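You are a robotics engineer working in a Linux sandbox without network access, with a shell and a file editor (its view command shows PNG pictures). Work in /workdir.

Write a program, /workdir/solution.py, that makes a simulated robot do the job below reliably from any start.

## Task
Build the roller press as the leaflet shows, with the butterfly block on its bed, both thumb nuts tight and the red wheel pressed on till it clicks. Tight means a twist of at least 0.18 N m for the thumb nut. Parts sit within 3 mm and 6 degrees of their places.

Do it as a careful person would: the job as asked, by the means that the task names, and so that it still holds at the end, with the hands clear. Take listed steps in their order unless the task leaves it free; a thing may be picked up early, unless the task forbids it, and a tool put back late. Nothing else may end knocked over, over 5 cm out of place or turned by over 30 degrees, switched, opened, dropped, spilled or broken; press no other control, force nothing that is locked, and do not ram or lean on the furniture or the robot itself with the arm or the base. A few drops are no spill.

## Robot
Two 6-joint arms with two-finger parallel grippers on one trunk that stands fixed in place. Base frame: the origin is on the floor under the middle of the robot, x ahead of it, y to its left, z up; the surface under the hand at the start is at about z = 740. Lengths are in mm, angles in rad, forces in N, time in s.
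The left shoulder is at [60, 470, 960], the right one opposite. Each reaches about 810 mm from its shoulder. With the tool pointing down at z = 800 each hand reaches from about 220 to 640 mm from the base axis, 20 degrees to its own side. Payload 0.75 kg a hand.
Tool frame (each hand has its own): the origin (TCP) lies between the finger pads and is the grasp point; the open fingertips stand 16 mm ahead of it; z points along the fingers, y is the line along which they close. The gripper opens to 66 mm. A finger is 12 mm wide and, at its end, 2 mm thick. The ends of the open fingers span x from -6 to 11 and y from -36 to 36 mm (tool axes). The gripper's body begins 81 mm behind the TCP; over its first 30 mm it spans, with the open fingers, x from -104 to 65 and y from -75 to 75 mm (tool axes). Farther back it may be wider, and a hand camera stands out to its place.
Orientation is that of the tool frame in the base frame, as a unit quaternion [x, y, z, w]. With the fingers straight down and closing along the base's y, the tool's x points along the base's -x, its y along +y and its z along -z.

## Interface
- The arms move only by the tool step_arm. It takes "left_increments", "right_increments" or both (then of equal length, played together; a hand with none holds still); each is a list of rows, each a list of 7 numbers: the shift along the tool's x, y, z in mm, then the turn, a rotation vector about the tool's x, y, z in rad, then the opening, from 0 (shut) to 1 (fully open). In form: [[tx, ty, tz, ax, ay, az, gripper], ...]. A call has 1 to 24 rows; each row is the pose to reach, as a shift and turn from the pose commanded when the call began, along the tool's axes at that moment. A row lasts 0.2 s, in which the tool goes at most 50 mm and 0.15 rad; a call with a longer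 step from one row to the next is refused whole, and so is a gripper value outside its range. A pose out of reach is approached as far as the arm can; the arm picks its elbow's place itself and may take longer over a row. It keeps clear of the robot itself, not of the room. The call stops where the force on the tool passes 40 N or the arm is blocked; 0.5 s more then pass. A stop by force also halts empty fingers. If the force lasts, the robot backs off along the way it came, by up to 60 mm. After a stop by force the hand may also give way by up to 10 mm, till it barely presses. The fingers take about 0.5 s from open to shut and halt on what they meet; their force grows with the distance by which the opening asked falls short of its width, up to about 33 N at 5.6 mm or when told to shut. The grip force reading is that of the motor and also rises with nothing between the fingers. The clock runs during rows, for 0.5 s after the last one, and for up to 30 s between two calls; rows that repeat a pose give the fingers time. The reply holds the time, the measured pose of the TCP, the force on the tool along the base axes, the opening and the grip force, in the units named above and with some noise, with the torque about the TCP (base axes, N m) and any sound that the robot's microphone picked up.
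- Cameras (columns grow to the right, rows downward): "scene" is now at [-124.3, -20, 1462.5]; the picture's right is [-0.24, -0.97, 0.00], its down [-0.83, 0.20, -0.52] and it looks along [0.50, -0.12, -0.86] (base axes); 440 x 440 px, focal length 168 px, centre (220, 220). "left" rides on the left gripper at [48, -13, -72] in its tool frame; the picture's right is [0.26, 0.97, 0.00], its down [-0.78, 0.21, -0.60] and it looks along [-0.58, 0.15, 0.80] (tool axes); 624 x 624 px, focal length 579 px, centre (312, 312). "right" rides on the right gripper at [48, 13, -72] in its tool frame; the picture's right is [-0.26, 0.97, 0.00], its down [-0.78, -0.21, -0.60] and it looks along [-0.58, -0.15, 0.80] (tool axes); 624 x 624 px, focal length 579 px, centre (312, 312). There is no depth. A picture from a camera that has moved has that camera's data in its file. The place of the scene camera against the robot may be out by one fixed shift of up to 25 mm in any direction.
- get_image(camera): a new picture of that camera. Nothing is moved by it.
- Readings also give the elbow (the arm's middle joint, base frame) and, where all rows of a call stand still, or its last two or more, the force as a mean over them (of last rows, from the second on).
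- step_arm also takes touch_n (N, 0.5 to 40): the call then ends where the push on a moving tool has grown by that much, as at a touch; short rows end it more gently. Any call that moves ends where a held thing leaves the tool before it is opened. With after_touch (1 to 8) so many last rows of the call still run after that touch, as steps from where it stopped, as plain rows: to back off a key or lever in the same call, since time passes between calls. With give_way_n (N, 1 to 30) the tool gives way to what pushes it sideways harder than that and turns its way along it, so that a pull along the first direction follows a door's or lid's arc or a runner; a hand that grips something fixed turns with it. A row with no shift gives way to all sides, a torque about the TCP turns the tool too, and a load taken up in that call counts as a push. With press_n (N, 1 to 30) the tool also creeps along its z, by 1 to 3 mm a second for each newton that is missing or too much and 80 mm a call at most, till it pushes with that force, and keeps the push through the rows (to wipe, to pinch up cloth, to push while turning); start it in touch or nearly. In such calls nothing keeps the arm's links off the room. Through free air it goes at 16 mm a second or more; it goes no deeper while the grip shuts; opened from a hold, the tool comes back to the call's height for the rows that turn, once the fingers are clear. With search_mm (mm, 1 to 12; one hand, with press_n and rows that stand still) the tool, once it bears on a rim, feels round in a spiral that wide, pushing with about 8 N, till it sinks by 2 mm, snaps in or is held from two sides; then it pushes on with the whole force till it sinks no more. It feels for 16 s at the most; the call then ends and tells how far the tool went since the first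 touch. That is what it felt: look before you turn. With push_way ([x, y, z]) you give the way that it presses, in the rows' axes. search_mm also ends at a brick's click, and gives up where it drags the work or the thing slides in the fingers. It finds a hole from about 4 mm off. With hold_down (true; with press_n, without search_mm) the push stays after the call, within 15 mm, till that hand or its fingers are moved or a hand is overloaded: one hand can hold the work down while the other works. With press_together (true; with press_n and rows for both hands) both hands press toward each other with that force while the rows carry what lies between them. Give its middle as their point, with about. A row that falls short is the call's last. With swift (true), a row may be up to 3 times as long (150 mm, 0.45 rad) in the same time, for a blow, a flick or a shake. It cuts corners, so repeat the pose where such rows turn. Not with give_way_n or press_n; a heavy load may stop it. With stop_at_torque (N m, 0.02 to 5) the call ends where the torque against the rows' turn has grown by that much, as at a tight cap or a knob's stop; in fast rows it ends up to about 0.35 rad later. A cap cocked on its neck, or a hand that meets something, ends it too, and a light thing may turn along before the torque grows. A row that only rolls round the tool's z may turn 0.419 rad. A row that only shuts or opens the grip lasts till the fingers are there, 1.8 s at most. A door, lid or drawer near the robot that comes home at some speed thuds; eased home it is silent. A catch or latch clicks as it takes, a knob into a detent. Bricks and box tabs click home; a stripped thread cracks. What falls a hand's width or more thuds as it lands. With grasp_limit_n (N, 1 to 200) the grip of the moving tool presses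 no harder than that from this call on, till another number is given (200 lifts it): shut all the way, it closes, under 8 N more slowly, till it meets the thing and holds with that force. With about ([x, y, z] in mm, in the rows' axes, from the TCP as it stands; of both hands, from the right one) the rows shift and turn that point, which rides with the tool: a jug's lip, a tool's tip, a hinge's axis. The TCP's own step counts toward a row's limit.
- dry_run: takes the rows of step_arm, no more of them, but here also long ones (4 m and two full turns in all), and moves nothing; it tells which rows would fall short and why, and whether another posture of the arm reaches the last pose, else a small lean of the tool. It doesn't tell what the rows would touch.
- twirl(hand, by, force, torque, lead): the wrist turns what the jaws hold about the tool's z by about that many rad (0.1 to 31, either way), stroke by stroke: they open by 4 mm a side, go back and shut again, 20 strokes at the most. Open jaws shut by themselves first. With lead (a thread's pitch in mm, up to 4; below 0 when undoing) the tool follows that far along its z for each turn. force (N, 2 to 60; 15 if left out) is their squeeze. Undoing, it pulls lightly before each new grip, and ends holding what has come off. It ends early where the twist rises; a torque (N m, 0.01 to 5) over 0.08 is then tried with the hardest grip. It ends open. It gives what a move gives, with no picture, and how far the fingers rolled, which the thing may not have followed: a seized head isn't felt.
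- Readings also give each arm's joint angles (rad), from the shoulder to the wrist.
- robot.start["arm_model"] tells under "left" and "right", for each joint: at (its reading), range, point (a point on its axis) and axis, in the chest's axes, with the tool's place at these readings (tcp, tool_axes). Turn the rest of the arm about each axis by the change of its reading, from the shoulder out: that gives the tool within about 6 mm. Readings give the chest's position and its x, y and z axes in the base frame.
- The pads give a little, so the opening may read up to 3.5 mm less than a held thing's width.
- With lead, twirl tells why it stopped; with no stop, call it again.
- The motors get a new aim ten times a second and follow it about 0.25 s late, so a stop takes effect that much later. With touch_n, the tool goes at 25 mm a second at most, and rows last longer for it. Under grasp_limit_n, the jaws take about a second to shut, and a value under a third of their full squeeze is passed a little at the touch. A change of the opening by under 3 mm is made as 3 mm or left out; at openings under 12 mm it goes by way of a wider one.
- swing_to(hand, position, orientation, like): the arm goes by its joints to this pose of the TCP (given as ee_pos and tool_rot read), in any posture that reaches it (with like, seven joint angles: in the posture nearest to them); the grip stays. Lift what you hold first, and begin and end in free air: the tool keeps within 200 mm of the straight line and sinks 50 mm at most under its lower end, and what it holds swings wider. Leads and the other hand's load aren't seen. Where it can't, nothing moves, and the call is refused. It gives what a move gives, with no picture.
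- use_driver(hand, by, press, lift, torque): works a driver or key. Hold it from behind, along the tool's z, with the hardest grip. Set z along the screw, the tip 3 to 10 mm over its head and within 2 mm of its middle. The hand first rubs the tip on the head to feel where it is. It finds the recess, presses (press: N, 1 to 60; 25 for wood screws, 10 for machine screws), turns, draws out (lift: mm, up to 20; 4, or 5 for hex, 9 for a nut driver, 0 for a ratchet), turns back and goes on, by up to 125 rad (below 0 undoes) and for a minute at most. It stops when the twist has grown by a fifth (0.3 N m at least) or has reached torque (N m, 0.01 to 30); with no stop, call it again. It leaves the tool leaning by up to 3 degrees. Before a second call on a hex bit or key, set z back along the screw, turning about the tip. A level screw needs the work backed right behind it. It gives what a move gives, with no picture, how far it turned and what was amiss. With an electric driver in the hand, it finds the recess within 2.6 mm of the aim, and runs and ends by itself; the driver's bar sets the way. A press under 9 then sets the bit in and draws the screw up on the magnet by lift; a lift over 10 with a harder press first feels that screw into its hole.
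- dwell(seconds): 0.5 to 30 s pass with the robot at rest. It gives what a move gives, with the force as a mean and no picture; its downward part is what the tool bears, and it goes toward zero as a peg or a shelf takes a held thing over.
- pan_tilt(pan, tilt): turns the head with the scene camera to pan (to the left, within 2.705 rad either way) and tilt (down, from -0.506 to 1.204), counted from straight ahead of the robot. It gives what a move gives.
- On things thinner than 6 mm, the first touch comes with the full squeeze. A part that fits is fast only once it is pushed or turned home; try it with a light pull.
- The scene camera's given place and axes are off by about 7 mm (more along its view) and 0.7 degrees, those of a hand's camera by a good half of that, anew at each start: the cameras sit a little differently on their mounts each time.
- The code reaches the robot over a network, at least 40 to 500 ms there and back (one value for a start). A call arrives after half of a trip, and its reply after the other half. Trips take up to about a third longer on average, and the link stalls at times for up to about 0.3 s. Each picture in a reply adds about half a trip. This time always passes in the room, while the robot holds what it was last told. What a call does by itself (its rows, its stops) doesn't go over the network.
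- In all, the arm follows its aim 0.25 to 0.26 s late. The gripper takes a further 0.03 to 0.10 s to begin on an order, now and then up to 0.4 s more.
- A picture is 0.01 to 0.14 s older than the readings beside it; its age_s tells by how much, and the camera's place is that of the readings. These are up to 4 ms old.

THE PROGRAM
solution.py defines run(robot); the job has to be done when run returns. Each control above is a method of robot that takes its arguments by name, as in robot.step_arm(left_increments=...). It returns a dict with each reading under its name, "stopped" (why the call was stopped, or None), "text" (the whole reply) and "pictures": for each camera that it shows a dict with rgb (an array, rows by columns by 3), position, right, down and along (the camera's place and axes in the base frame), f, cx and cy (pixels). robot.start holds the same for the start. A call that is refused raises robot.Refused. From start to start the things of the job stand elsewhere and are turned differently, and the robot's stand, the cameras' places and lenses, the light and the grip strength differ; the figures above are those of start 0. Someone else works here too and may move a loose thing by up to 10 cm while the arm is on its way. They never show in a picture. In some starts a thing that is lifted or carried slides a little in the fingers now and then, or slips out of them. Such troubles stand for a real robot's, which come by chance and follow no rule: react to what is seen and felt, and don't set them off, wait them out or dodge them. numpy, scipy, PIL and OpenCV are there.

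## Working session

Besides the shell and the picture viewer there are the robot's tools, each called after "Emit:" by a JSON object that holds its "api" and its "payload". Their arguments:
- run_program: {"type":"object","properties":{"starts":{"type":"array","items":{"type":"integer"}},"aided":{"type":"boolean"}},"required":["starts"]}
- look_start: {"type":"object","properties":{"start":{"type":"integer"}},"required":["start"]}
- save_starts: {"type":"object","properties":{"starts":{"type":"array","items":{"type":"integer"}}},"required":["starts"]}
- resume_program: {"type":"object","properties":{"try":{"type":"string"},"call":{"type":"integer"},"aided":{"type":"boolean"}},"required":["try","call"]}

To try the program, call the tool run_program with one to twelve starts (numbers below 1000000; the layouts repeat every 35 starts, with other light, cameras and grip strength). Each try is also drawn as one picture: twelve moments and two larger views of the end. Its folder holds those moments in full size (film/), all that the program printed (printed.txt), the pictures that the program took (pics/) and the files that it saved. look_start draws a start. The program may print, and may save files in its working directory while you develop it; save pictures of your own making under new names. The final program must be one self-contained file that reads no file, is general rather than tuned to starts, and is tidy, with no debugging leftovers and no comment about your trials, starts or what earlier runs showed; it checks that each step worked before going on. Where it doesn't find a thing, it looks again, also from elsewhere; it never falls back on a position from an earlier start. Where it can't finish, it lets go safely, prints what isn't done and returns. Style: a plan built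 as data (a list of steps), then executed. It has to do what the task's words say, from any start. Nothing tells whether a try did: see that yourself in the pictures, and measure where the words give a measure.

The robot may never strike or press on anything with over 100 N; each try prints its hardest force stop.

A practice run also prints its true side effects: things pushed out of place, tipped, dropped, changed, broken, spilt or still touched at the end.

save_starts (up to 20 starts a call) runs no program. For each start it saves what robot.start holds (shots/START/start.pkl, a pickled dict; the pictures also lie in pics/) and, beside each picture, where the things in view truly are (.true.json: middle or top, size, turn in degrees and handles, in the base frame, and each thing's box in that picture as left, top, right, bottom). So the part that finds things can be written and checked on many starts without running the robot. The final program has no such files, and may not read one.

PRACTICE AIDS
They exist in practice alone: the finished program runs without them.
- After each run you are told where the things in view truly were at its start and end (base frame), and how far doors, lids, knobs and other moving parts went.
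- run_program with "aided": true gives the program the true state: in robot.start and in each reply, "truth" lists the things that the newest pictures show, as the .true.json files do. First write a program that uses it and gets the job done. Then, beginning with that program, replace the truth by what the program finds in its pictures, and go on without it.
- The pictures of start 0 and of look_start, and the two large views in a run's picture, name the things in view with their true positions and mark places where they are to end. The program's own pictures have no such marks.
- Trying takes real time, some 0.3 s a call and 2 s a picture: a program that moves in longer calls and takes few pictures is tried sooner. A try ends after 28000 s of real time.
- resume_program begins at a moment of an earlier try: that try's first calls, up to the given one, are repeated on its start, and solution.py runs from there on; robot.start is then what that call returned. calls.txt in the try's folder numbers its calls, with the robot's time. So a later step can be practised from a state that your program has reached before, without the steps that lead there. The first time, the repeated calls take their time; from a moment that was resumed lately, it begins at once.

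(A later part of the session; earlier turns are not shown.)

```bash
cd /workdir/dev && cat shape.py parts.py sight.py
```

```text
from geo import *


class Solid:
    """A union of convex pieces."""

    def __init__(self, pieces, step=12.0):
        self.pieces, self.corners = pieces, np.vstack(pieces)
        self.hulls = [ConvexHull(piece) for piece in pieces]
        planes = [np.unique(hull.equations.round(6), axis=0) for hull in self.hulls]
        self.first = np.cumsum([0] + [len(p) for p in planes[:-1]])
        self.planes = np.vstack(planes)
        self.low, self.high = self.corners.min(0), self.corners.max(0)
        self.middle = (self.low + self.high) / 2
        self.radius = np.linalg.norm(self.corners - self.middle, axis=1).max()
        edges = []
        for piece, hull in zip(pieces, self.hulls):
            for i, around in enumerate(hull.neighbors):
                for k, j in enumerate(around):
                    n1, n2 = hull.equations[[i, j], :3]
                    if j > i and n1 @ n2 < 0.9999:
                        edges.append((*piece[np.delete(hull.simplices[i], k)], n1, n2))
        self.edges = self._sample(edges, step)
        probes = np.vstack([self.corners, self.edges[:, 0]])
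        self.probes = probes[np.unique((probes / step).round(), axis=0, return_index=True)[1]]

    @staticmethod
    def _sample(edges, step):
        """Points along the edges, each with the edge's direction and the normals of its two faces."""
        rows = []
        for a, b, n1, n2 in edges:
            length = np.linalg.norm(b - a)
            count = int(length / step + 0.7)
            rows += [(a + (b - a) * (k + 0.5) / count, (b - a) / length, n1, n2) for k in range(count)]
        return np.array(rows)

    def nearest(self, points, limit):
        """How near the nearest of the points comes, or limit if that is less."""
        points = points[((points > self.low - limit) & (points < self.high + limit)).all(1)]
        return min(self.distance(points).min(), limit) if len(points) else limit

    def distance(self, points):
        """How far points lie outside (a lower bound); below zero inside."""
        d = points @ self.planes[:, :3].T + self.planes[:, 3]
        return np.maximum.reduceat(d, self.first, axis=1).min(1)

    def hides(self, eye, points, grow=-0.03):
        """Which of the sight lines from the eye to the points pass through the solid."""
        start = self.planes[:, :3] @ eye + self.planes[:, 3] - grow
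        rate = (points - eye) @ self.planes[:, :3].T
        t = -start / np.where(abs(rate) < 1e-9, 1e-9, rate)
        enter = np.maximum.reduceat(np.where(rate < 0, t, -np.inf), self.first, axis=1)
        leave = np.minimum.reduceat(np.where(rate >= 0, t, np.inf), self.first, axis=1)
        return (np.maximum(enter, 0) < np.minimum(leave, 1)).any(1)

    def skin(self, count):
        """Points strewn evenly over the surface, with their normals and the numbers of their pieces."""
        rng = np.random.default_rng(0)
        faces = np.vstack([piece[hull.simplices] for piece, hull in zip(self.pieces, self.hulls)])
        normals = np.vstack([hull.equations[:, :3] for hull in self.hulls])
        owner = np.concatenate([[i] * len(hull.simplices) for i, hull in enumerate(self.hulls)])
        area = np.linalg.norm(np.cross(faces[:, 1] - faces[:, 0], faces[:, 2] - faces[:, 0]), axis=1)
        k = np.searchsorted(np.cumsum(area), (np.arange(count) + 0.5) / count * area.sum())
        k = rng.permutation(k)
        points = (faces[k] * rng.dirichlet((1, 1, 1), count)[:, :, None]).sum(1)
        outer = self.distance(points + 0.1 * normals[k]) > 0.05
        return points[outer], normals[k][outer], owner[k][outer]


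class Shape(Solid):
    """A solid with what a camera can see of it: points along its edges, and spots of its paints."""

    def __init__(self, pieces, paints, marks=(), step=2.0, spin=None):
        super().__init__(pieces, step)
        self.spin = spin
        rows = self.edges
        turn = np.radians(np.arange(5, 360, 10))[:, None, None]
        ring = rows[:, 0] + 0.05 * (np.cos(turn) * rows[:, 2] + np.sin(turn) * np.cross(rows[:, 1], rows[:, 2]))
        filled = np.mean([self.distance(points) < 1e-4 for points in ring], axis=0)
        smooth = (rows[:, 2] * rows[:, 3]).sum(1) > 0.9
        rows = rows[np.where(smooth, filled < 0.52, (abs(filled - 0.5) > 0.07) & (filled < 0.93))]
        rows = rows[np.unique((rows[:, 0] / (0.3 * step)).round(), axis=0, return_index=True)[1]]
        solid = len(rows)
        for line, normal, _ in marks:
            flat = [(a, b, normal, -np.array(normal)) for a, b in zip(line, np.roll(line, 1, axis=0))]
            rows = np.vstack([rows, self._sample(flat, step)])
        self.drawn = np.arange(len(rows)) >= solid
        self.points, self.along, self.n1, self.n2 = rows.transpose(1, 0, 2)
        self.smooth = (self.n1 * self.n2).sum(1) > 0.9
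        self.spots, self.facing, owner = self.skin(600)
        self.paint = np.array(paints, dtype=object)[np.minimum(owner, len(paints) - 1)]
        for line, normal, paint in marks:
            across = np.flatnonzero(np.array(normal) == 0)
            outline = line[:, across].astype(np.float32)
            inside = [cv2.pointPolygonTest(outline, tuple(spot[across]), False) > 0 for spot in self.spots]
            self.paint[inside & (self.facing @ normal > 0.9)] = paint
        self._views = {}

    def edges_from(self, eye):
        """The edge points that show from the eye, and for each whether it lies on the outline."""
        f1, f2 = ((eye - self.points) * self.n1).sum(1), ((eye - self.points) * self.n2).sum(1)
        k = np.flatnonzero(np.where(self.smooth, f1 * f2 < 0, (f1 > 0) | ((f2 > 0) & ~self.drawn)))
        k = k[~self.hides(eye, self.points[k])]
        return k, f1[k] * f2[k] < 0

    def spots_from(self, eye):
        slant = (unit(eye - self.spots) * self.facing).sum(1)
        k = np.flatnonzero((slant > np.linspace(0.1, 0.9, len(slant))) & (self.paint != ""))
        return k[~self.hides(eye, self.spots[k])]

    def glance(self, eye):
        """A few edge points and spots that show from about there; kept for the next time."""
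        key = tuple(np.round(unit(eye - self.middle) * 7))
        if key not in self._views:
            edges, outline = self.edges_from(eye)
            order = np.argsort(np.random.default_rng(0).random(len(edges)) * np.where(outline, 0.4, 1))
            self._views[key] = np.resize(edges[order], 80), np.resize(self.spots_from(eye), 30)
        return self._views[key]
from shape import *

UP = (0, 0, 1)
RODS = ((68, 16), (-68, -16))


def flat(outline, axis, at):
    return np.insert(np.array(outline, float), axis, at, axis=1)


def base_shape():
    outline = rounded(85, 70, 8)
    end = prism(np.vstack([outline[outline[:, 0] > 0], [(54.5, 70), (54.5, -70)]]), 2, 0, 20)
    plate = (mirrored([end] + mirrored([box(20.5, 54.5, 28.5, 70, 0, 20)], 1), 0)
             + mirrored([box(-20.5, 20.5, 56.5, 70, 0, 20), box(-20.5, 20.5, 28.5, 43.5, 0, 20)], 1)
             + [box(-39.5, 39.5, -28.5, 28.5, 0, 20), box(-54.5, 54.5, -70, 70, 0, 8)])
    rods = [np.vstack([prism(circle(4, x, y, 16), 2, 20, 125.5), flat(circle(3, x, y, 16), 2, 128.5)]) for x, y in RODS]
    label = flat([(-76, -62.7), (-32, -62.7), (-32, -46.3), (-76, -46.3)], 2, 20)
    return Shape(plate + rods, ["green"] * len(plate) + [""], [(label, UP, "warm")], step=3)


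def cheek_shape():
    prong = prism([(8.1, 25), (28, 25), (28, 100), (10.1, 100), (8.1, 98)], 0, -7, 7)
    return Shape(mirrored([prong], 1) + [box(-7, 7, -28, 28, 0, 25)], ["green"])


def rest_shape():
    head = prism([(-20, 33), (20, 33), (34, 48), (34, 55), (-34, 55), (-34, 48)], 1, -6, 6)
    ear = prism([(29, 55), (34, 55), (34, 61), (30.6, 61), (29, 59.4)], 1, -6, 6)
    return Shape([box(-20, 20, -6, 6, 0, 33), head] + mirrored([ear], 0), ["white"])


def slider_shape(height, notch, paint, notch_below):
    """A bearing or a pressure block: a notched body between two flanges."""
    (y0, z0), (y1, z1), y2 = notch
    halves = ([(0, 0), (7.7, 0), (7.7, z0), (0, z0)], [(y0, z0), (7.7, z0), (7.7, z1), (y1, z1)],
              [(y1, z1), (7.7, z1), (7.7, height), (y2, height)])
    pieces = [prism(half, 0, -10.5, 10.5) for half in halves] + mirrored([box(7.5, 10.5, 7.7, 13, 0, height)], 0)
    pieces = [piece * (1, 1, -1) + (0, 0, height) if notch_below else piece for piece in mirrored(pieces, 1)]
    return Shape(pieces, [paint], step=1.5)


def roller_shape(reach, paint):
    return Shape([prism(circle(15, n=32), 0, -33, 33), prism(circle(4, n=16), 0, -60, reach)], [paint, "steel"], spin=0)


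def bed_shape():
    frame = [box(-26, 26, -80.6, -76.6, 8, 12), box(-26, 26, -39, -35, 8, 12)] + mirrored([box(22, 26, -76.6, -39, 8, 12)], 0)
    return Shape([box(-28, 28, -85, 85, 0, 8)] + frame, ["dark"], step=2.5)


def block_shape():
    wing = np.array([(1.6, 8.3), (5, 11.4), (10, 13.7), (14, 13.9), (16.5, 12.7), (17.8, 10.6), (16.9, 6.2), (13.3, 1.9),
                     (8.3, -1.1), (11.6, -6.8), (12, -9.6), (10.7, -11.7), (7.6, -12.2), (4, -10.4), (2, -8.6)])
    butterfly = flat(np.vstack([wing, wing[::-1] * (-1, 1)]), 2, 13.5)
    return Shape([box(-21, 21, -18, 18, 0, 12)], ["warm"], [(butterfly, UP, "teal")])


def bridge_shape():
    holes = [(flat(circle(4.7, x, y, 12), 2, 10), UP, "") for x, y in RODS]
    return Shape([prism(rounded(82, 25, 6), 2, 0, 10)], ["green"], holes, step=2.5)


def nut_shape():
    return Shape([np.vstack([prism(circle(12.5), 2, 0, 13.5), flat(circle(11.3), 2, 15)])], ["gold"], step=1.5, spin=2)


def wheel_shape():
    return Shape([np.vstack([prism(circle(24.6, n=32), 0, -8, 8), prism(circle(23.6, n=32), 0, -9, 9)])], ["red"], [(flat(circle(4.4, n=12), 0, -9), (-1, 0, 0), "")], spin=0)


def finger_pieces():
    """One finger; y counts from half the opening."""
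    tip = flat([(-0.7, 0), (9.2, 0), (9.2, 2), (-0.7, 2)], 2, 15.1)
    waist = flat([(-17, 4.4), (18, 4.4), (18, 21.5), (-17, 21.5)], 2, -29)
    return [np.vstack([tip, waist]), np.vstack([waist, box(-29, 31, 6.5, 29, -62, -52)]), box(-21, 21, 8, 30, -81, -62)]


def palm_pieces(*sides):
    housing = prism([(-28, -152), (-28, -125), (-62, -122), (-95, -101), (-115, -122), (-75, -155)], 1, -23, 23)
    return [box(-24, 26, -75, 75, -107, -81), box(-28, 24, -20, 20, -200, -107), housing,
            *(box(26, 68, 0, 28 * side, -95, -66) for side in sides)]


class Kind:
    """A sort of thing: its shape, the patch of paint it is spotted by, how it may lie and be pinched."""

    def __init__(self, name, count, shape, patch, pinches=(), lies=(np.eye(3),), same_turned=True, rocks=False, askew=180):
        self.name, self.count, self.shape, self.pinches, self.rocks = name, count, shape, pinches, rocks
        self.paint, self.girth, self.patch = patch[0], patch[1], np.array(patch[2:] or shape.middle, float)
        self.same_turned, self.fixed = same_turned, askew < 180
        self.twins = [pose(R=rot("z", yaw)) for yaw in (0, 180)[:1 + same_turned]]
        if shape.spin is not None:
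            self.twins = [twin @ pose(R=rot("xyz"[shape.spin], a)) for twin in self.twins for a in range(0, 360, 15)]
        tilts = [rot("zxz", (-a, 20, a)) for a in range(0, 360, 60) if rocks]
        turns = [rot("z", yaw) @ lie for lie in [*lies, *tilts] for yaw in range(-askew, askew + 1, 10)]
        turns = {self.looks(R): R for R in turns}.values()
        self.stances = [pose((0, 0, self.rise(pose(R=R)) - (R @ shape.middle)[2]), R) for R in turns]
        self.height = apply(self.stances[0], self.patch)[2]

    def looks(self, R):
        """A key that is the same for turns that cannot be told apart."""
        axes = slice(None) if self.shape.spin is None else self.shape.spin
        return min(tuple((R @ twin[:3, :3])[:, axes].round(1).flat) for twin in self.twins)

    def rise(self, T):
        """About how high the middle stands over the table, turned as in T."""
        return 4 - ((self.shape.corners - self.shape.middle) @ T[2, :3]).min()


def pinches(across, width, *points, cost=0.0):
    """Ways to pinch across an axis, with the fingers' ends 5 mm beyond each point."""
    return [(across, width, point, cost) for point in points]


ON_SIDES = (np.eye(3), rot("y", 90), rot("x", 90), rot("x", 180))
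BOARD = Kind("board", 2, Shape([box(-150, 150, -125, 125, 0, 6)], ["grey"], step=5), ("grey", 130), askew=20)
LEAFLET = Kind("leaflet", 1, Shape([prism([(0, 0), (1, 0), (126, 269), (125, 269)], 1, -210, 210)], ["paper"], step=8),
               ("paper", 170), same_turned=False, askew=30)
BASE = Kind("base", 1, base_shape(), ("green", 80, 0, 0, 20), pinches(1, 13.5, (0, 63.2, 15), (0, -63.2, 15)),
            same_turned=False)
CHEEK = Kind("cheek", 2, cheek_shape(), ("green", 35), pinches(1, 56, (0, 0, 84)) + pinches(0, 14, (0, 18, 84), cost=1.5),
             (np.eye(3), rot("y", 90)))
BEARING = Kind("bearing", 2, slider_shape(20, ((2.1, 10), (4.6, 13), 6.4), "gold", False), ("gold", 16),
               pinches(0, 21, (0, 0, 8)) + pinches(0, 21, (0, 5, 8), cost=0.5) + pinches(1, 26, (0, 0, 10), cost=1),
               ON_SIDES, rocks=True)
DRIVE = Kind("drive roller", 1, roller_shape(96, "steel"), ("steel", 25, 0, 0, 0), pinches(1, 30, (2, 0, -3)),
             same_turned=False)
REST = Kind("bed rest", 2, rest_shape(), ("white", 30), pinches(1, 12, (0, 0, 47)) + pinches(1, 12, (24, 0, 50), cost=0.7)
            + pinches(0, 40, (0, 0, 20), cost=3), (np.eye(3), rot("x", 90)))
BED = Kind("bed", 1, bed_shape(), ("dark", 45), pinches(0, 56, (0, 0, 6.5)) + pinches(0, 56, (0, -35, 6.5), (0, 35, 6.5), cost=0.5)
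           + pinches(0, 56, (0, -67, 6.5), cost=3), same_turned=False, rocks=True)
BLOCK = Kind("butterfly block", 1, block_shape(), ("teal", 14, 0, 0, 13), pinches(0, 42, (0, 0, 9)) + pinches(1, 36, (0, 0, 9)),
             same_turned=False, rocks=True)
ROLLER = Kind("top roller", 1, roller_shape(60, "blue"), ("blue", 25), pinches(1, 30, (0, 0, -3)))
PRESSER = Kind("pressure block", 2, slider_shape(26, ((2.1, 18), (4.3, 21), 5.5), "black", True), ("black", 17),
               pinches(0, 21, (0, 0, 20)) + pinches(0, 21, (0, 5, 20), cost=0.5) + pinches(1, 26, (0, 0, 14), cost=1),
               ON_SIDES, rocks=True)
BRIDGE = Kind("bridge", 1, bridge_shape(), ("green", 45), pinches(1, 50, (0, 0, 7)) + pinches(1, 50, (25, 0, 7), cost=1))
NUT = Kind("thumb nut", 2, nut_shape(), ("gold", 13), pinches(1, 25, (0, 0, 7.5)), same_turned=False, rocks=True)
WHEEL = Kind("wheel", 1, wheel_shape(), ("red", 24), pinches(1, 49, (0, 0, -3)), (np.eye(3), rot("y", 90), rot("y", -90)),
             same_turned=False)
PARTS = (BASE, WHEEL, ROLLER, BLOCK, BRIDGE, CHEEK, NUT, BEARING, BED, REST, DRIVE, PRESSER)


class Step:
    """A step of the leaflet: a part, its place on the base, and how it gets there.

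    The part comes in against the direction way and is guided over the last travel mm;
    it is let go short mm before its place."""

    def __init__(self, kind, at, travel, short=0.0, way=UP):
        self.kind, self.place, self.travel, self.short, self.way = kind, pose(at), travel, short, np.array(way, float)
        self.thing = None


def leaflet_steps():
    return [
        Step(CHEEK, (47, 0, 8), 12),
        Step(CHEEK, (-47, 0, 8), 12),
        Step(BEARING, (47, 0, 33), 75),
        Step(BEARING, (-47, 0, 33), 75),
        Step(DRIVE, (0, 0, 47), 65),
        Step(REST, (0, 50, 8), 12),
        Step(REST, (0, -50, 8), 12),
        Step(BED, (0, 0, 63), 6),
        Step(BLOCK, (0, -57.8, 71), 4, short=1.5),
        Step(ROLLER, (0, 0, 86), 26),
        Step(PRESSER, (47, 0, 82), 26, short=6),
        Step(PRESSER, (-47, 0, 82), 26, short=6),
        Step(BRIDGE, (0, 0, 108), 20.5),
        Step(NUT, (68, 16, 118), 10.5),
        Step(NUT, (-68, -16, 118), 10.5),
        Step(WHEEL, (96, 0, 47), 9, way=(1, 0, 0)),
    ]
from parts import *
from belief import *


def ramp(x, none, full):
    return np.clip((x - none) / (full - none), 0, 1)


PAINTS = {
    "green": lambda r, b, v: ramp(r, -0.08, -0.25) * ramp(b, 0.25, 0.1),
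    "teal": lambda r, b, v: ramp(r, -0.15, -0.4) * ramp(b, -0.3, -0.15) * ramp(b, 0.45, 0.3),
    "gold": lambda r, b, v: np.maximum(ramp(b, -0.35, -0.6) * ramp(r, 0.8, 0.55), 0.7 * ramp(v, 1.3, 1.5)),
    "blue": lambda r, b, v: ramp(b, 0.1, 0.25) * ramp(r, -0.05, -0.2),
    "red": lambda r, b, v: ramp(r, 0.35, 0.6),
    "warm": lambda r, b, v: ramp(r - b, 0, 0.15) * ramp(r, -0.2, -0.1),
    "white": lambda r, b, v: ramp(v, 0.25, 0.55) * ramp(abs(r - b - 0.2), 0.6, 0.3) * ramp(r, -0.2, -0.1),
    "paper": lambda r, b, v: ramp(v, 0.6, 1.1) * ramp(abs(r - b - 0.1), 0.35, 0.15),
    "steel": lambda r, b, v: ramp(np.hypot(r, b), 0.5, 0.25),
    "grey": lambda r, b, v: ramp(r - b, 0.24, 0.12) * ramp(v, 0.3, 0.55) * ramp(r, -0.3, -0.15),
    "dark": lambda r, b, v: ramp(v, 0.95, 0.65) * ramp(np.hypot(r, b), 0.45, 0.25),
    "black": lambda r, b, v: ramp(v, 0.7, 0.45) * ramp(np.hypot(r, b), 0.5, 0.3),
}


class Picture:
    """One picture, and the fitting of shapes to its edges. Poses here are in the camera's frame."""

    def __init__(self, data, eye, covers):
        self.rgb, self.eye, self.q, self.covers = data["rgb"], eye, eye.q, covers
        self.f, self.centre = data["f"], np.array([data["cx"], data["cy"]]) - 0.5
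        self.size = np.array(self.rgb.shape[1::-1])
        self.tones = cv2.GaussianBlur(16 * np.sqrt(self.rgb.astype(np.float32) + 8), (0, 0), 0.7)
        self._maps = {}

    def pose(self):
        return self.eye.camera(self.q)

    def pixels(self, points):
        return points[..., :2] / np.maximum(points[..., 2:], 1) * self.f + self.centre

    def paint(self, name):
        """How well each pixel matches a paint."""
        if name not in self._maps:
            red, green, blue = cv2.GaussianBlur(self.rgb.astype(np.float32) + 6, (0, 0), 1).transpose(2, 0, 1)
            self._maps[name] = PAINTS[name](np.log(red / green), np.log(blue / green), green / np.percentile(green, 70))
        return self._maps[name]

    def slopes(self):
        """How clearly an edge runs across each of eight directions at each pixel."""
        if "slopes" not in self._maps:
            gx, gy = cv2.Sobel(self.tones, -1, 1, 0) / 8, cv2.Sobel(self.tones, -1, 0, 1) / 8
            xx, xy, yy = (cv2.GaussianBlur((a * b).sum(2), (0, 0), 0.8) for a, b in ((gx, gx), (gx, gy), (gy, gy)))
            total = np.sqrt(xx + yy)
            sharp = np.maximum(total - 0.7 * cv2.GaussianBlur(total, (0, 0), 3) - 0.4, 0)
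            clear = sharp / (sharp + 2)
            self._maps["slopes"] = [clear * ((xx * c * c + 2 * xy * c * s + yy * s * s) / (xx + yy + 1e-3)) ** 4
                                    for c, s in circle(1, n=16)[:8].astype(np.float32)]
        return self._maps["slopes"]

    def shows(self, points, blockers):
        """Which points lie within the picture with nothing in front of them."""
        u = self.pixels(points)
        clear = (points[:, 2] > 15) & (u > 3).all(1) & (u < self.size - 4).all(1)
        for solid, T, grow in blockers:
            middle = apply(T, solid.middle)
            along = np.clip(points @ middle / (points * points).sum(1), 0, 1)
            k = np.flatnonzero(clear & (np.linalg.norm(along[:, None] * points - middle, axis=1) < solid.radius + grow))
            if len(k):
                back = inv(T)
                clear[k] = ~solid.hides(back[:3, 3], apply(back, points[k]), grow)
        return clear

    def edge_lines(self, shape, T, blockers, most=400):
        """For the edge points in view: pixel, normal, weight, and how the pose moves them along the normal."""
        k, outline = shape.edges_from(inv(T)[:3, 3])
        total = len(k)
        keep = np.flatnonzero(self.shows(apply(T, shape.points[k]), blockers))
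        share = len(keep) / max(total, 1)
        keep = keep[np.unique(np.linspace(0, len(keep) - 1, min(most, len(keep))).astype(int))]
        k, P = k[keep], apply(T, shape.points[k[keep]])
        u = self.pixels(P)
        t = unit(self.pixels(P + 0.05 * shape.along[k] @ T[:3, :3].T) - u + 1e-12)
        n = np.c_[-t[:, 1], t[:, 0]]
        g = self.f / P[:, 2:] * np.c_[n, -(n * P[:, :2]).sum(1) / P[:, 2]] @ T[:3, :3]
        J = np.c_[g, np.cross(shape.points[k], g)]
        if shape.spin is not None:
            J[:, 3 + shape.spin] = 0
        return u, n, np.where(outline[keep], 1, 0.5), J, share

    def peaks(self, u, n, reach):
        """The sharpest edges that cross each normal within reach: their offsets and how clear they are."""
        s = np.arange(-reach - 3, reach + 3.1, 0.5)
        lines = u[:, None] + s[:, None] * n[:, None]
        across = []
        for side in (-2, -1, 0, 1, 2):
            at = (lines + side * (n[:, None, ::-1] * (1, -1))).astype(np.float32)
            across.append(cv2.remap(self.tones, at[..., 0], at[..., 1], cv2.INTER_LINEAR, borderMode=cv2.BORDER_REPLICATE))
        change = np.array(across)[:, :, 4:] - np.array(across)[:, :, :-4]
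        slope = np.linalg.norm(change.mean(0), axis=2) / 2
        steady = 2 * slope / (np.linalg.norm(change, axis=3).mean(0) + 0.3)
        before, here, after = slope[:, 3:-5], slope[:, 4:-4], slope[:, 5:-3]
        sharp = np.maximum(here - 0.7 * np.minimum(slope[:, :-8], slope[:, 8:]), 0) * steady[:, 4:-4] ** 2
        clear = np.where((here >= before) & (here > after), sharp ** 2 / (sharp ** 2 + 6), 0)
        offset = s[6:-6] + 0.25 * (before - after) / np.minimum(before - 2 * here + after, -1e-6)
        best = np.argsort(-clear, axis=1)[:, :int(2 + reach / 3)]
        clear = np.take_along_axis(clear, best, 1)
        return np.where(clear > 0, np.take_along_axis(offset, best, 1), 0), clear

    def fit(self, shape, start, cov, blockers, guess=None):
        """The pose near start, within the doubt cov, at which the shape's edges lie best on the picture's."""
        stiff, root = inv(cov), np.linalg.cholesky(cov)
        rng = np.random.default_rng(0)
        T = start if guess is None else guess
        for wide in (1, 0.25, 0, 0):
            u, n, weight, J, share = self.edge_lines(shape, T, blockers, 150 if wide else 400)
            if len(u) < 15:
                return None
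            home = untwist(inv(T) @ start)
            blur = wide * np.percentile(np.linalg.norm(J @ root, axis=1), 80)
            if wide and blur < 0.6:
                continue
            offset, clear = self.peaks(u, n, min(int(2.5 * blur + 2.5), 60))
            worth = weight[:, None] * clear * min(1, 60 / weight.sum())
            tries = np.zeros((1, 6))
            if wide:
                tries = np.vstack([tries, wide * rng.normal(size=(500, 6)) * rng.uniform(0.3, 1.4, (500, 1)) @ root.T])
            for sigma, keep in zip(np.geomspace(max(blur / 2.5, 0.9), 0.7, 6), (40, 40, 20, 20, 10, 10)):
                miss = offset - (tries @ J.T)[..., None]
                near = worth * np.exp(-0.5 * np.minimum((miss / sigma) ** 2, 50))
                score = near.max(2).sum(1) - 0.25 * ((tries - home) @ stiff * (tries - home)).sum(1)
                top = np.argsort(-score)[:keep]
                nearest = near[top].argmax(2)[..., None]
                w = np.take_along_axis(near[top], nearest, 2)[..., 0] / (0.7 * sigma) ** 2
                miss = np.take_along_axis(miss[top], nearest, 2)[..., 0]
                information = J.T * w[:, None] @ J
                pull = (w * miss) @ J
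                step = np.linalg.solve(information + stiff, (pull + (home - tries[top]) @ stiff)[..., None])[..., 0]
                tries = tries[top] + step
            T = T @ twist(tries[0])
        moved = untwist(inv(start) @ T)
        hit = (clear * np.exp(-0.5 * (offset - J @ tries[0][:, None]) ** 2 / 0.9 ** 2)).max(1)
        overall, across = hit @ weight / weight.sum(), weight * (circle(1, n=12)[:6] @ n.T) ** 4
        edges = np.sqrt(overall * ((across @ hit + 4 * overall) / (across.sum(1) + 4)).min())
        return Fit(T, information[0], pull[0] + information[0] @ (moved - step[0]), edges,
                   self.paint_match(shape, T, blockers), share, moved @ stiff @ moved)

    def paint_match(self, shape, T, blockers):
        k = shape.spots_from(inv(T)[:3, 3])
        k = k[self.shows(apply(T, shape.spots[k]), blockers)]
        x, y = self.pixels(apply(T, shape.spots[k])).round().astype(int).T
        shares = [(self.paint(name)[y, x][shape.paint[k] == name]) for name in set(shape.paint[k])]
        weights = [np.sqrt(len(share)) for share in shares]
        return np.average([share.mean() for share in shares], weights=weights) if shares else 0.5

    def scan(self, shape, poses, count=4):
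        """Slides the shape over the picture near each pose; gives the best few with their scores."""
        radius = shape.radius * self.f / apply(poses[0], shape.middle)[2]
        cell = max(1, round(2 ** (round(2 * np.log2(radius / 18)) / 2)))
        reach, names = int(0.8 * radius / cell) + 2, sorted(set(shape.paint) - {""})
        maps = self._coarse(cell, names)
        edges, spots = (np.array(k) for k in zip(*(shape.glance(eye) for eye in inv(poses)[:, :3, 3])))
        turned = lambda points: points @ poses[:, :3, :3].transpose(0, 2, 1) + poses[:, None, :3, 3]
        u = self.pixels(turned(shape.points[edges]))
        t = self.pixels(turned(shape.points[edges] + 0.1 * shape.along[edges])) - u
        layer = np.round(np.arctan2(t[..., 0], -t[..., 1]) / (np.pi / 8)).astype(int) % 8
        windows = np.lib.stride_tricks.sliding_window_view(maps, (2 * reach + 1,) * 2, axis=(1, 2))

        def mean(layers, at):
            x, y = np.moveaxis(np.clip(((at + 0.5) // cell).astype(int) + 48 - reach, 0, windows.shape[1] - 1), -1, 0)
            return sum(windows[layers[:, i], y[:, i], x[:, i]] for i in range(layers.shape[1])) / layers.shape[1]

        paint = mean(8 + np.searchsorted(names, shape.paint[spots]), self.pixels(turned(shape.spots[spots])))
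        scores = (mean(layer, u) * paint ** 2).reshape(len(poses), -1)
        found = []
        for i in np.argsort(-scores.max(1))[:40]:
            y, x = np.divmod(scores[i].argmax(), 2 * reach + 1)
            depth = apply(poses[i], shape.middle)[2]
            T = shifted(poses[i], np.array([x - reach, y - reach, 0]) * cell * depth / self.f)
            if len(found) < count and all(shape_gap(shape, T, other) > 0.22 for _, other in found):
                found.append((scores[i].max(), T))
        return found

    def covered(self):
        """Where the robot fills the picture."""
        if "covered" not in self._maps:
            mask = np.zeros(self.rgb.shape[:2], np.uint8)
            for solid, T, _ in self.covers:
                for piece in solid.pieces:
                    points = apply(T, piece)
                    if (points[:, 2] > 5).all():
                        cv2.fillConvexPoly(mask, cv2.convexHull(self.pixels(points).astype(np.int32)), 1)
            self._maps["covered"] = cv2.dilate(mask, np.ones((9, 9))) > 0
        return self._maps["covered"]

    def _coarse(self, cell, names):
        layers = []
        for name in [*range(8), *names]:
            if (name, cell) not in self._maps:
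                painted = isinstance(name, str)
                fine = self.paint(name) if painted else cv2.dilate(self.slopes()[name], np.ones((cell | 1, cell | 1)))
                unseen = 0.6 if painted else 0.15
                fine = np.where(self.covered(), np.float32(unseen), fine)
                small = cv2.resize(fine, None, fx=1 / cell, fy=1 / cell, interpolation=cv2.INTER_AREA)
                self._maps[name, cell] = np.pad(cv2.GaussianBlur(small, (0, 0), 0.8), 48, constant_values=unseen)
            layers.append(self._maps[name, cell])
        return np.array(layers)

    def blobs(self, name, radius, wanted):
        """The middles of patches of a paint, of about this radius in pixels."""
        paint = cv2.resize(self.paint(name) * ~self.covered(), None, fx=0.25, fy=0.25, interpolation=cv2.INTER_AREA)
        busy = cv2.resize(np.max(self.slopes(), axis=0), paint.shape[::-1], interpolation=cv2.INTER_AREA)
        full = cv2.GaussianBlur(paint, (0, 0), radius / 10)
        heat = full * cv2.GaussianBlur(busy * cv2.dilate(paint, np.ones((3, 3))), (0, 0), radius / 7) * (full > 0.2)
        while heat.max() > 0.004:
            y, x = np.unravel_index(heat.argmax(), heat.shape)
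            cv2.circle(heat, (int(x), int(y)), int(radius / 4) + 1, 0, -1)
            ray = np.r_[(np.array([x, y]) * 4 + 1.5 - self.centre) / self.f, 1]
            if wanted(ray):
                yield ray


def shape_gap(shape, A, B):
    """How unlike two poses of a shape are, in radii."""
    step = untwist(inv(A) @ B)
    turn = np.linalg.norm(step[3:])
    if shape.spin is not None:
        turn = np.linalg.norm(A[:3, shape.spin] - B[:3, shape.spin])
    return turn + np.linalg.norm(apply(A, shape.middle) - apply(B, shape.middle)) / shape.radius


class Fit:
    """A pose fitted to a picture: how sure it is, and how well edges and paint bear it out."""

    def __init__(self, T, information, pull, edges, paint, share, surprise):
        self.T, self.information, self.pull = T, information, pull
        self.edges, self.paint, self.share, self.surprise = edges, paint, share, surprise
        self.quality = edges * min(1, paint / 0.8)
        self.good = self.quality > 0.45 and surprise < 40
        self.verdict = self.quality - 0.4 if surprise < 40 else -0.3
```

```bash
cd /workdir/dev && cat world.py reach.py
```

```text
from sight import *
from arm import *

TABLE = 740.0
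FINGER = Solid(finger_pieces(), 2.5)
PALMS = {"left": Solid(palm_pieces(-1)), "right": Solid(palm_pieces(1)), "either": Solid(palm_pieces(-1, 1))}
FOREARM = Solid([prism(circle(38, n=8), 2, -20, 320)])
UPPER_ARM = Solid([np.vstack([box(-30, 30, -45, 45, 0, 10), box(-30, 90, -45, 45, 290, 335)])])


def hand_solids(tool, opening, name="either"):
    side = pose((0, opening / 2, 0))
    return [(FINGER, tool @ side), (FINGER, tool @ np.diag([1.0, -1, 1, 1]) @ side), (PALMS[name], tool)]


def arm_solids(arm, q=None):
    frames = arm.frames(arm.q if q is None else q)
    return hand_solids(frames[-1] @ arm.slack.value, arm.width, arm.name) + [(FOREARM, frames[2]), (UPPER_ARM, frames[1])]


def upright_cov(T, mm, degrees):
    """A doubt given along the room's axes, in the axes of the pose T."""
    A = adjoint(pose(R=T[:3, :3].T))
    return A @ np.diag(spread(mm, degrees) ** 2) @ A.T


class Thing:
    """A thing whose pose is known relative to what carries it: the table, a hand or the base."""

    def __init__(self, kind, belief, T, cov):
        self.kind, self.shape, self.belief = kind, kind.shape, belief
        self.carrier, self.place = None, belief.add(T, cov)
        self.credit = 0.0

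    def pose(self):
        return self.place.value if self.carrier is None else self.carrier.pose() @ self.place.value

    def middle(self):
        return apply(self.pose(), self.shape.middle)

    def doubt(self):
        J = np.zeros((6, len(self.belief.cov))) if self.carrier is None else self.carrier.doubt()
        J[:, self.place.at] += adjoint(self.pose())
        return J

    def relative(self, frame):
        """How this thing moves against another thing or a hand with each unknown, in its own axes."""
        return adjoint(inv(self.pose())) @ (self.doubt() - (0 if frame is None else frame.doubt()))

    def hand_to(self, carrier):
        T = self.pose()
        self.belief.rebase(self.place, self.relative(carrier))
        self.carrier, self.place.value = carrier, T if carrier is None else inv(carrier.pose()) @ T

    def unsettle(self, mm, degrees):
        self.belief.loosen(self.place, upright_cov(self.pose(), mm, degrees))

    def pin(self, frame, local, sigma):
        """Takes in that the thing has this pose in the frame, give or take sigma along its own axes."""
        error = untwist(inv(self.pose()) @ (local if frame is None else frame.pose() @ local))
        self.belief.impose(self.relative(frame), error, sigma)

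    def lay_flat(self):
        T = self.pose()
        level = pose((*T[:2, 3], TABLE + 3), rot("z", np.degrees(np.arctan2(T[1, 0], T[0, 0]))))
        self.pin(None, level, spread((1e3, 1e3, 0.3), (0.05, 0.05, 1e3)))


class World:
    """The things on the table, as the pictures show them."""

    def __init__(self, belief, arms):
        self.belief, self.arms, self.things = belief, arms, []

    def of(self, kind):
        """The things of a kind, the best attested first."""
        return sorted((thing for thing in self.things if thing.kind is kind), key=lambda thing: -thing.credit)[:kind.count]

    def real(self):
        return [thing for thing in self.things if thing in self.of(thing.kind)]

    def picture(self, data, eye):
        back, covers = inv(eye.camera()), []
        for arm in self.arms:
            J = adjoint(inv(arm.tool())) @ (arm.doubt() - eye.camera_doubt(eye.q))
            unsure = min(np.sqrt(np.trace((J @ self.belief.cov @ J.T)[:3, :3])), 10)
            covers += [(solid, back @ T, 0.5 + unsure) for solid, T in arm_solids(arm)[:2 if arm is eye else 5]]
        return Picture(data, eye, covers)

    def blockers(self, picture, but=None):
        back = inv(picture.pose())
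        others = [thing for thing in self.real() if thing is not but and thing.kind is not BOARD and thing.credit > 0.3]
        return picture.covers + [(thing.shape, back @ thing.pose(), 0.15) for thing in others]

    def sight_doubt(self, picture, thing):
        J = adjoint(inv(thing.pose())) @ (thing.doubt() - picture.eye.camera_doubt(picture.q))
        return J, J @ self.belief.cov @ J.T

    def fit(self, picture, thing, more=0):
        cov = self.sight_doubt(picture, thing)[1] + 3 * self.floor(picture, thing) + more
        return picture.fit(thing.shape, inv(picture.pose()) @ thing.pose(), cov, self.blockers(picture, thing))

    def learn(self, picture, thing, fit):
        J = self.sight_doubt(picture, thing)[0]
        trusted = thing.kind is BASE or thing.credit > 0.55 and not thing.kind.fixed
        self.belief.measure(J, fit.pull, fit.information, self.floor(picture, thing), None if trusted else thing.place)

    def floor(self, picture, thing):
        """How finely a pose can be told from a picture at best."""
        ray = apply(inv(thing.pose()), picture.pose()[:3, 3]) - thing.shape.middle
        mm = 0.25 * np.linalg.norm(ray) / picture.f + 2 * thing.kind.fixed
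        cov = np.diag(spread(mm, 0.05 + 30 * mm / thing.shape.radius) ** 2)
        cov[:3, :3] += np.outer(ray, ray) * (0.15 / thing.shape.radius) ** 2
        A = adjoint(pose(thing.shape.middle))
        return A @ cov @ A.T

    def match(self, picture, thing):
        """Fits a thing to a picture, and learns from the fit if it is a good one."""
        fit = self.fit(picture, thing)
        if fit and fit.share > 0.35 and (fit.quality < 0.65 or fit.surprise > 25):
            wide = self.fit(picture, thing, upright_cov(thing.pose(), 6, 4))
            if wide and wide.verdict > max(fit.verdict + 0.12, 0.15):
                thing.unsettle(6, 4)
                fit = wide
        if fit and fit.good:
            self.learn(picture, thing, fit)
        return fit

    def match_fingers(self, picture):
        """Learns from the hand's own fingertips how its camera sits. False if they are not made out."""
        arm, floor = picture.eye, np.diag(spread(0.15, 0.2) ** 2)
        tips = Shape(mirrored([finger_pieces()[0] + (0, arm.width / 2, 0)], 1), ["black"], step=1)
        J = adjoint(inv(arm.tool())) @ (arm.doubt() - arm.camera_doubt(arm.q))
        cov, T = J @ self.belief.cov @ J.T + floor, inv(arm.lens.value)
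        fits = [picture.fit(tips, T, cov, [], shifted(T, by)) for by in [(0, 0, 0), *4 * np.eye(3), *-4 * np.eye(3)]]
        fit = max(filter(None, fits), key=lambda fit: fit.edges, default=None)
        if fit is None or fit.edges < 0.6:
            return False
        self.belief.measure(J, fit.pull, fit.information, floor)
        return True

    def review(self, picture):
        """Checks the loose things against a picture and forgets those that have gone."""
        for thing in sorted(self.things, key=lambda thing: -thing.credit * thing.shape.radius):
            if thing.carrier is None:
                fit = self.match(picture, thing)
                if fit and fit.share > 0.35:
                    thing.credit = min(thing.credit + fit.share * fit.verdict, 1)
                if thing.credit < 0:
                    self.things.remove(thing)

    def middle(self):
        """The middle of the work area, between the two boards."""
        marks = [board.middle()[:2] - (0, np.copysign(280, board.middle()[1])) for board in self.of(BOARD)]
        marks = marks or [base.middle()[:2] for base in self.of(BASE)] or [self.arms[0].shoulder[:2, 3] * (1, 0) + (400, 0)]
        return np.mean(marks, axis=0)

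    def on_table(self, point):
        behind = [apply(inv(leaflet.pose()), point) for leaflet in self.of(LEAFLET)]
        return 200 < point[0] < 950 and abs(point[1]) < 750 and not any(x > -10 and abs(y) < 220 for x, y, _ in behind)

    def search(self, picture, kind, tries=8):
        """Looks all over a picture for things of a kind that are not known yet."""
        C, shape = picture.pose(), kind.shape

        def meets(ray, height):
            way = C[:3, :3] @ ray
            return C[:3, 3] + way * (TABLE + height - C[2, 3]) / min(way[2], -0.05)

        def wanted(ray):
            point = meets(ray, kind.height)
            known = [(solid, T, 2) for solid, T, _ in self.blockers(picture)]
            return self.on_table(point) and picture.shows(apply(inv(C), [point]), known)[0]

        reach = np.linalg.norm(meets(np.array([0, 0, 1]), kind.height) - C[:3, 3])
        guesses, fits = [], []
        for _, ray in zip(range(tries), picture.blobs(kind.paint, kind.girth * picture.f / reach, wanted)):
            poses = inv(C) @ [shifted(T, meets(ray, apply(T, kind.patch)[2]) - apply(T, kind.patch)) for T in kind.stances]
            guesses += picture.scan(shape, poses)
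        guesses = [T for score, T in sorted(guesses, key=lambda guess: -guess[0])[:4 + 3 * kind.count] if score > 0.12]
        guesses += [T @ pose(R=rot("z", 180)) for T in guesses[:2] if not (kind.same_turned or kind.fixed or kind is NUT)]
        for T in guesses:
            middle = apply(T, shape.middle)
            T = shifted(C @ T, meets(middle, kind.rise(C @ T)) - apply(C, middle))
            cov = upright_cov(T, 4 + shape.radius / 25, (8, 8, 8) if kind.rocks else (2.5, 2.5, 6))
            fits.append(picture.fit(shape, inv(C) @ T, cov, self.blockers(picture)))
        for fit in sorted(filter(None, fits), key=lambda fit: -fit.share * fit.verdict):
            if fit.share > 0.45 and fit.quality > 0.5 and self.on_table(apply(C @ fit.T, shape.middle)):
                self.adopt(picture, kind, fit)

    def adopt(self, picture, kind, fit):
        """Takes a find for a thing, unless a better one fills that space."""
        T, credit = picture.pose() @ fit.T, fit.share * fit.verdict
        rivals = [thing for thing in self.things if thing.kind.fixed == kind.fixed and clash(thing, kind, T)]
        if any(thing.credit >= credit for thing in rivals):
            return
        rest = shifted(T, (0, 0, TABLE + kind.rise(T) - apply(T, kind.shape.middle)[2]))
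        thing = Thing(kind, self.belief, rest, upright_cov(T, (60, 60, 5), 20))
        fit.pull = fit.information @ untwist(inv(rest) @ T)
        self.learn(picture, thing, fit)
        thing.credit = credit
        self.things = [other for other in self.things if other not in rivals] + [thing]


def clash(thing, kind, T):
    """Whether a thing of this kind at T would stand in much the same place as the thing."""
    A = inv(thing.pose()) @ T
    if kind.fixed:
        return kind is thing.kind and np.linalg.norm(A[:2, 3]) < 260
    inside = [(a.distance(apply(M, b.spots)) < 2).mean() for a, b, M in ((thing.shape, kind.shape, A), (kind.shape, thing.shape, inv(A)))]
    return max(inside) > 0.25
from world import *

SLAB = Solid([box(-400, 1400, -1200, 1200, TABLE - 200, TABLE)], 2000)
ROBOT_PLATE = Solid([box(-400, 175, -900, 900, 600, 835)], 25)
SHELF = Solid([box(0, 500, 0, 600, -100, 310)], 25)
BACK_OFF = 45.0
HOVER = 14.0


class Room:
    """A set of obstacles."""

    def __init__(self, obstacles):
        self.obstacles = [(solid, T, inv(T)) for solid, T in obstacles]
        self.backs = np.array([back for _, _, back in self.obstacles])
        self.low, self.high = np.array([(solid.low, solid.high) for solid, _ in obstacles]).transpose(1, 0, 2)

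    def gap(self, movers, limit):
        """How near the movers come to an obstacle, or limit if that is less."""
        for solid, T in movers:
            middle = (self.backs @ T @ np.append(solid.middle, 1))[:, :3]
            apart = np.linalg.norm(middle - middle.clip(self.low, self.high), axis=1) - solid.radius
            for k in np.flatnonzero(apart < limit):
                other, _, back = self.obstacles[k]
                M = back @ T
                limit = other.nearest(apply(M, solid.probes), limit)
                limit = solid.nearest(apply(inv(M), other.probes), limit)
                if limit <= 0:
                    return 0.0
        return limit


def obstacles(world, *but):
    """The table, the robot's own plate, the shelf to the left of the table, and the things."""
    furniture = [(SLAB, np.eye(4)), (ROBOT_PLATE, np.eye(4)), (SHELF, pose((*world.middle() + (35, 465), TABLE)))]
    return furniture + [(thing.shape, thing.pose()) for thing in world.real() if thing not in but]


def strain(q):
    """How awkward postures are: stretched out, near a joint's end, or out of reach (inf)."""
    stretched = np.maximum(0.95 - q[..., 2], 0) / 0.25
    cramped = np.maximum(0.25 - np.minimum(q - LOWEST, HIGHEST - q), 0) / 0.12
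    return np.where(q[..., 2] > 0.42, stretched ** 2 + (cramped ** 2).sum(-1), np.inf)


class Grasp:
    """Where the tool is in a thing's frame while it holds it."""

    def __init__(self, across, width, point, cost, flip, lean, on_axis):
        self.width, self.lean, self.cost = width, lean, cost + (lean / 35) ** 2
        R = rot("z", 90 * (1 - across) + flip) @ DOWN
        dip = 5 * (abs(np.sin(np.radians(lean))) + np.cos(np.radians(lean)) - 1)
        self.T = pose(np.add(point, (0, 0, dip)), R @ rot("y", lean)) @ pose((0 if on_axis else -4.2, 0, -10))


@functools.cache
def grasps(kind):
    leans = [0] if kind is NUT else range(-140, 141, 10) if kind in (BEARING, PRESSER) else range(-70, 71, 10)
    return [Grasp(*pinch, flip, lean, kind is NUT) for pinch in kind.pinches for flip in (0, 180) for lean in leans]


class Berth:
    """A place at which a thing is taken up or put down, with the ways in which a hand can do so.

    The thing moves along way over the length of travel; the open hand moves along its fingers."""

    def __init__(self, kind, T, way, travel, room, spare):
        self.kind, self.room, self.spare = kind, room, spare
        self.way, self.travel = np.array(way, float), travel
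        self.options = [(grasp, T @ twin @ grasp.T) for grasp in grasps(kind) for twin in kind.twins]
        self.index = np.repeat(np.arange(len(grasps(kind))), len(kind.twins))
        self.tools = np.array([tool for _, tool in self.options])
        self.stations = np.stack([self.tools @ pose((0, 0, -BACK_OFF)), self.tools, shifted(self.tools, self.way * travel)], 1)
        self.crowding = np.where(self.tools[:, 2, 2] < -0.25, np.nan, np.inf)

    def opening(self, k):
        return min(self.options[k][0].width + self.spare, OPEN)

    def tightness(self, k):
        """The cost of the hand's coming close to other things with option k."""
        if np.isnan(self.crowding[k]):
            grasp, tool = self.options[k]
            sweep = [(tool @ pose((0, 0, -back)), self.opening(k)) for back in np.linspace(0, BACK_OFF, 4)]
            sweep += [(shifted(tool, self.way * up), grasp.width) for up in np.arange(self.travel, 0, -15)]
            gap = 6.0
            for T, opening in sweep:
                gap = gap and self.room.gap(hand_solids(T, opening), gap)
            self.crowding[k] = ((6 - gap) / 3) ** 2 if gap > 0.9 else np.inf
        return self.crowding[k]

    def strains(self, arm, frames=np.eye(4)):
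        """The arm's strain for each option, with the berth put into each of the frames."""
        live = np.flatnonzero(self.crowding != np.inf)
        q = arm.joints(frames[..., None, None, :, :] @ self.stations[live])
        costs = np.full(frames.shape[:-2] + (len(self.options),), np.inf)
        steady = abs(q - q[..., 1:2, :]).max((-1, -2)) < 1
        costs[..., live] = np.where(steady, strain(q) @ (0.2, 0.4, 0.4), np.inf)
        return costs

    def best(self, arm):
        """For each grasp, the cheapest option and its cost."""
        costs = self.strains(arm).reshape(-1, len(self.kind.twins))
        for g, row in enumerate(costs):
            for k in np.argsort(row):
                row[k] += self.tightness(g * len(row) + k) if row[k] < np.inf else 0
                if row[k] < np.inf:
                    row[np.arange(len(row)) != k] = np.inf
                    break
        return np.arange(len(costs)) * costs.shape[1] + costs.argmin(1), costs.min(1)


def movers(arm, q, held):
    """The parts of an arm that may meet something, with what it holds."""
    solids = arm_solids(arm, q)[:4]
    return solids + [(thing.shape, solids[2][1] @ thing.place.value) for thing in held]


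def route(arm, goal, room, held, margin=18.0):
    """A path of joint angles to the goal that keeps clear of the room, or None."""
    ends = [(arm.tool(q)[:3, 3], room.gap(movers(arm, q, held), margin)) for q in (arm.q, goal)]

    def clear(a, b):
        count = int(abs(b - a) @ (600, 600, 450, 200, 250, 120) / 25) + 2
        for q in np.random.default_rng(0).permutation(np.linspace(a, b, count)[1:]):
            solids = movers(arm, q, held)
            need = min(margin, *(0.6 * gap + 0.15 * np.linalg.norm(solids[2][1][:3, 3] - at) for at, gap in ends))
            if room.gap(solids, need) < need:
                return False
        return True

    def raised(q, up, back):
        T = arm.tool(q)
        home = unit((arm.shoulder - T)[:3, 3] * (1, 1, 0))
        return arm.joints(shifted(T, back * home + (0, 0, up)))

    def ways_out(q):
        steps = [raised(q, *by) for by in ((40, 0), (50, 25), (110, 0), (110, 60), (190, 110))]
        steps = [step for step in steps if abs(step - q).max() < 1]
        return [[]] + [[step] for step in steps] + [steps[:1] + steps[-1:]]

    clear_between = functools.cache(lambda a, b: clear(np.array(a), np.array(b)))
    paths = [[arm.q, *out, *over, *back[::-1], goal] for out in ways_out(arm.q) for back in ways_out(goal)
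             for over in ([], [parked(arm)])]
    for path in sorted(paths, key=lambda path: np.linalg.norm(np.diff(path, axis=0)[:, :3], axis=1).sum()):
        if all(clear_between(tuple(a), tuple(b)) for a, b in zip(path, path[1:])):
            return path[1:]
    return None


def parked(arm):
    return arm.joints(pose((290, 0.9 * arm.shoulder[1, 3], 1020), DOWN))


def views(arm, focus, bearings, slopes, distances):
    """The joints and the camera poses at which an arm's camera looks at the focus."""
    ahead = np.degrees(np.arctan2(*(focus - arm.shoulder[:3, 3])[1::-1]))
    turns = Rotation.from_euler("ZY", [(ahead + b, s) for b in bearings for s in slopes], degrees=True).as_matrix()
    cameras = np.array([pose(focus - d * R[:, 0], R[:, [1, 2, 0]]) for R in turns for d in distances])
    q = arm.joints(cameras @ inv(arm.lens.value))
    easy = strain(q) < 3
    return q[easy], cameras[easy]
```

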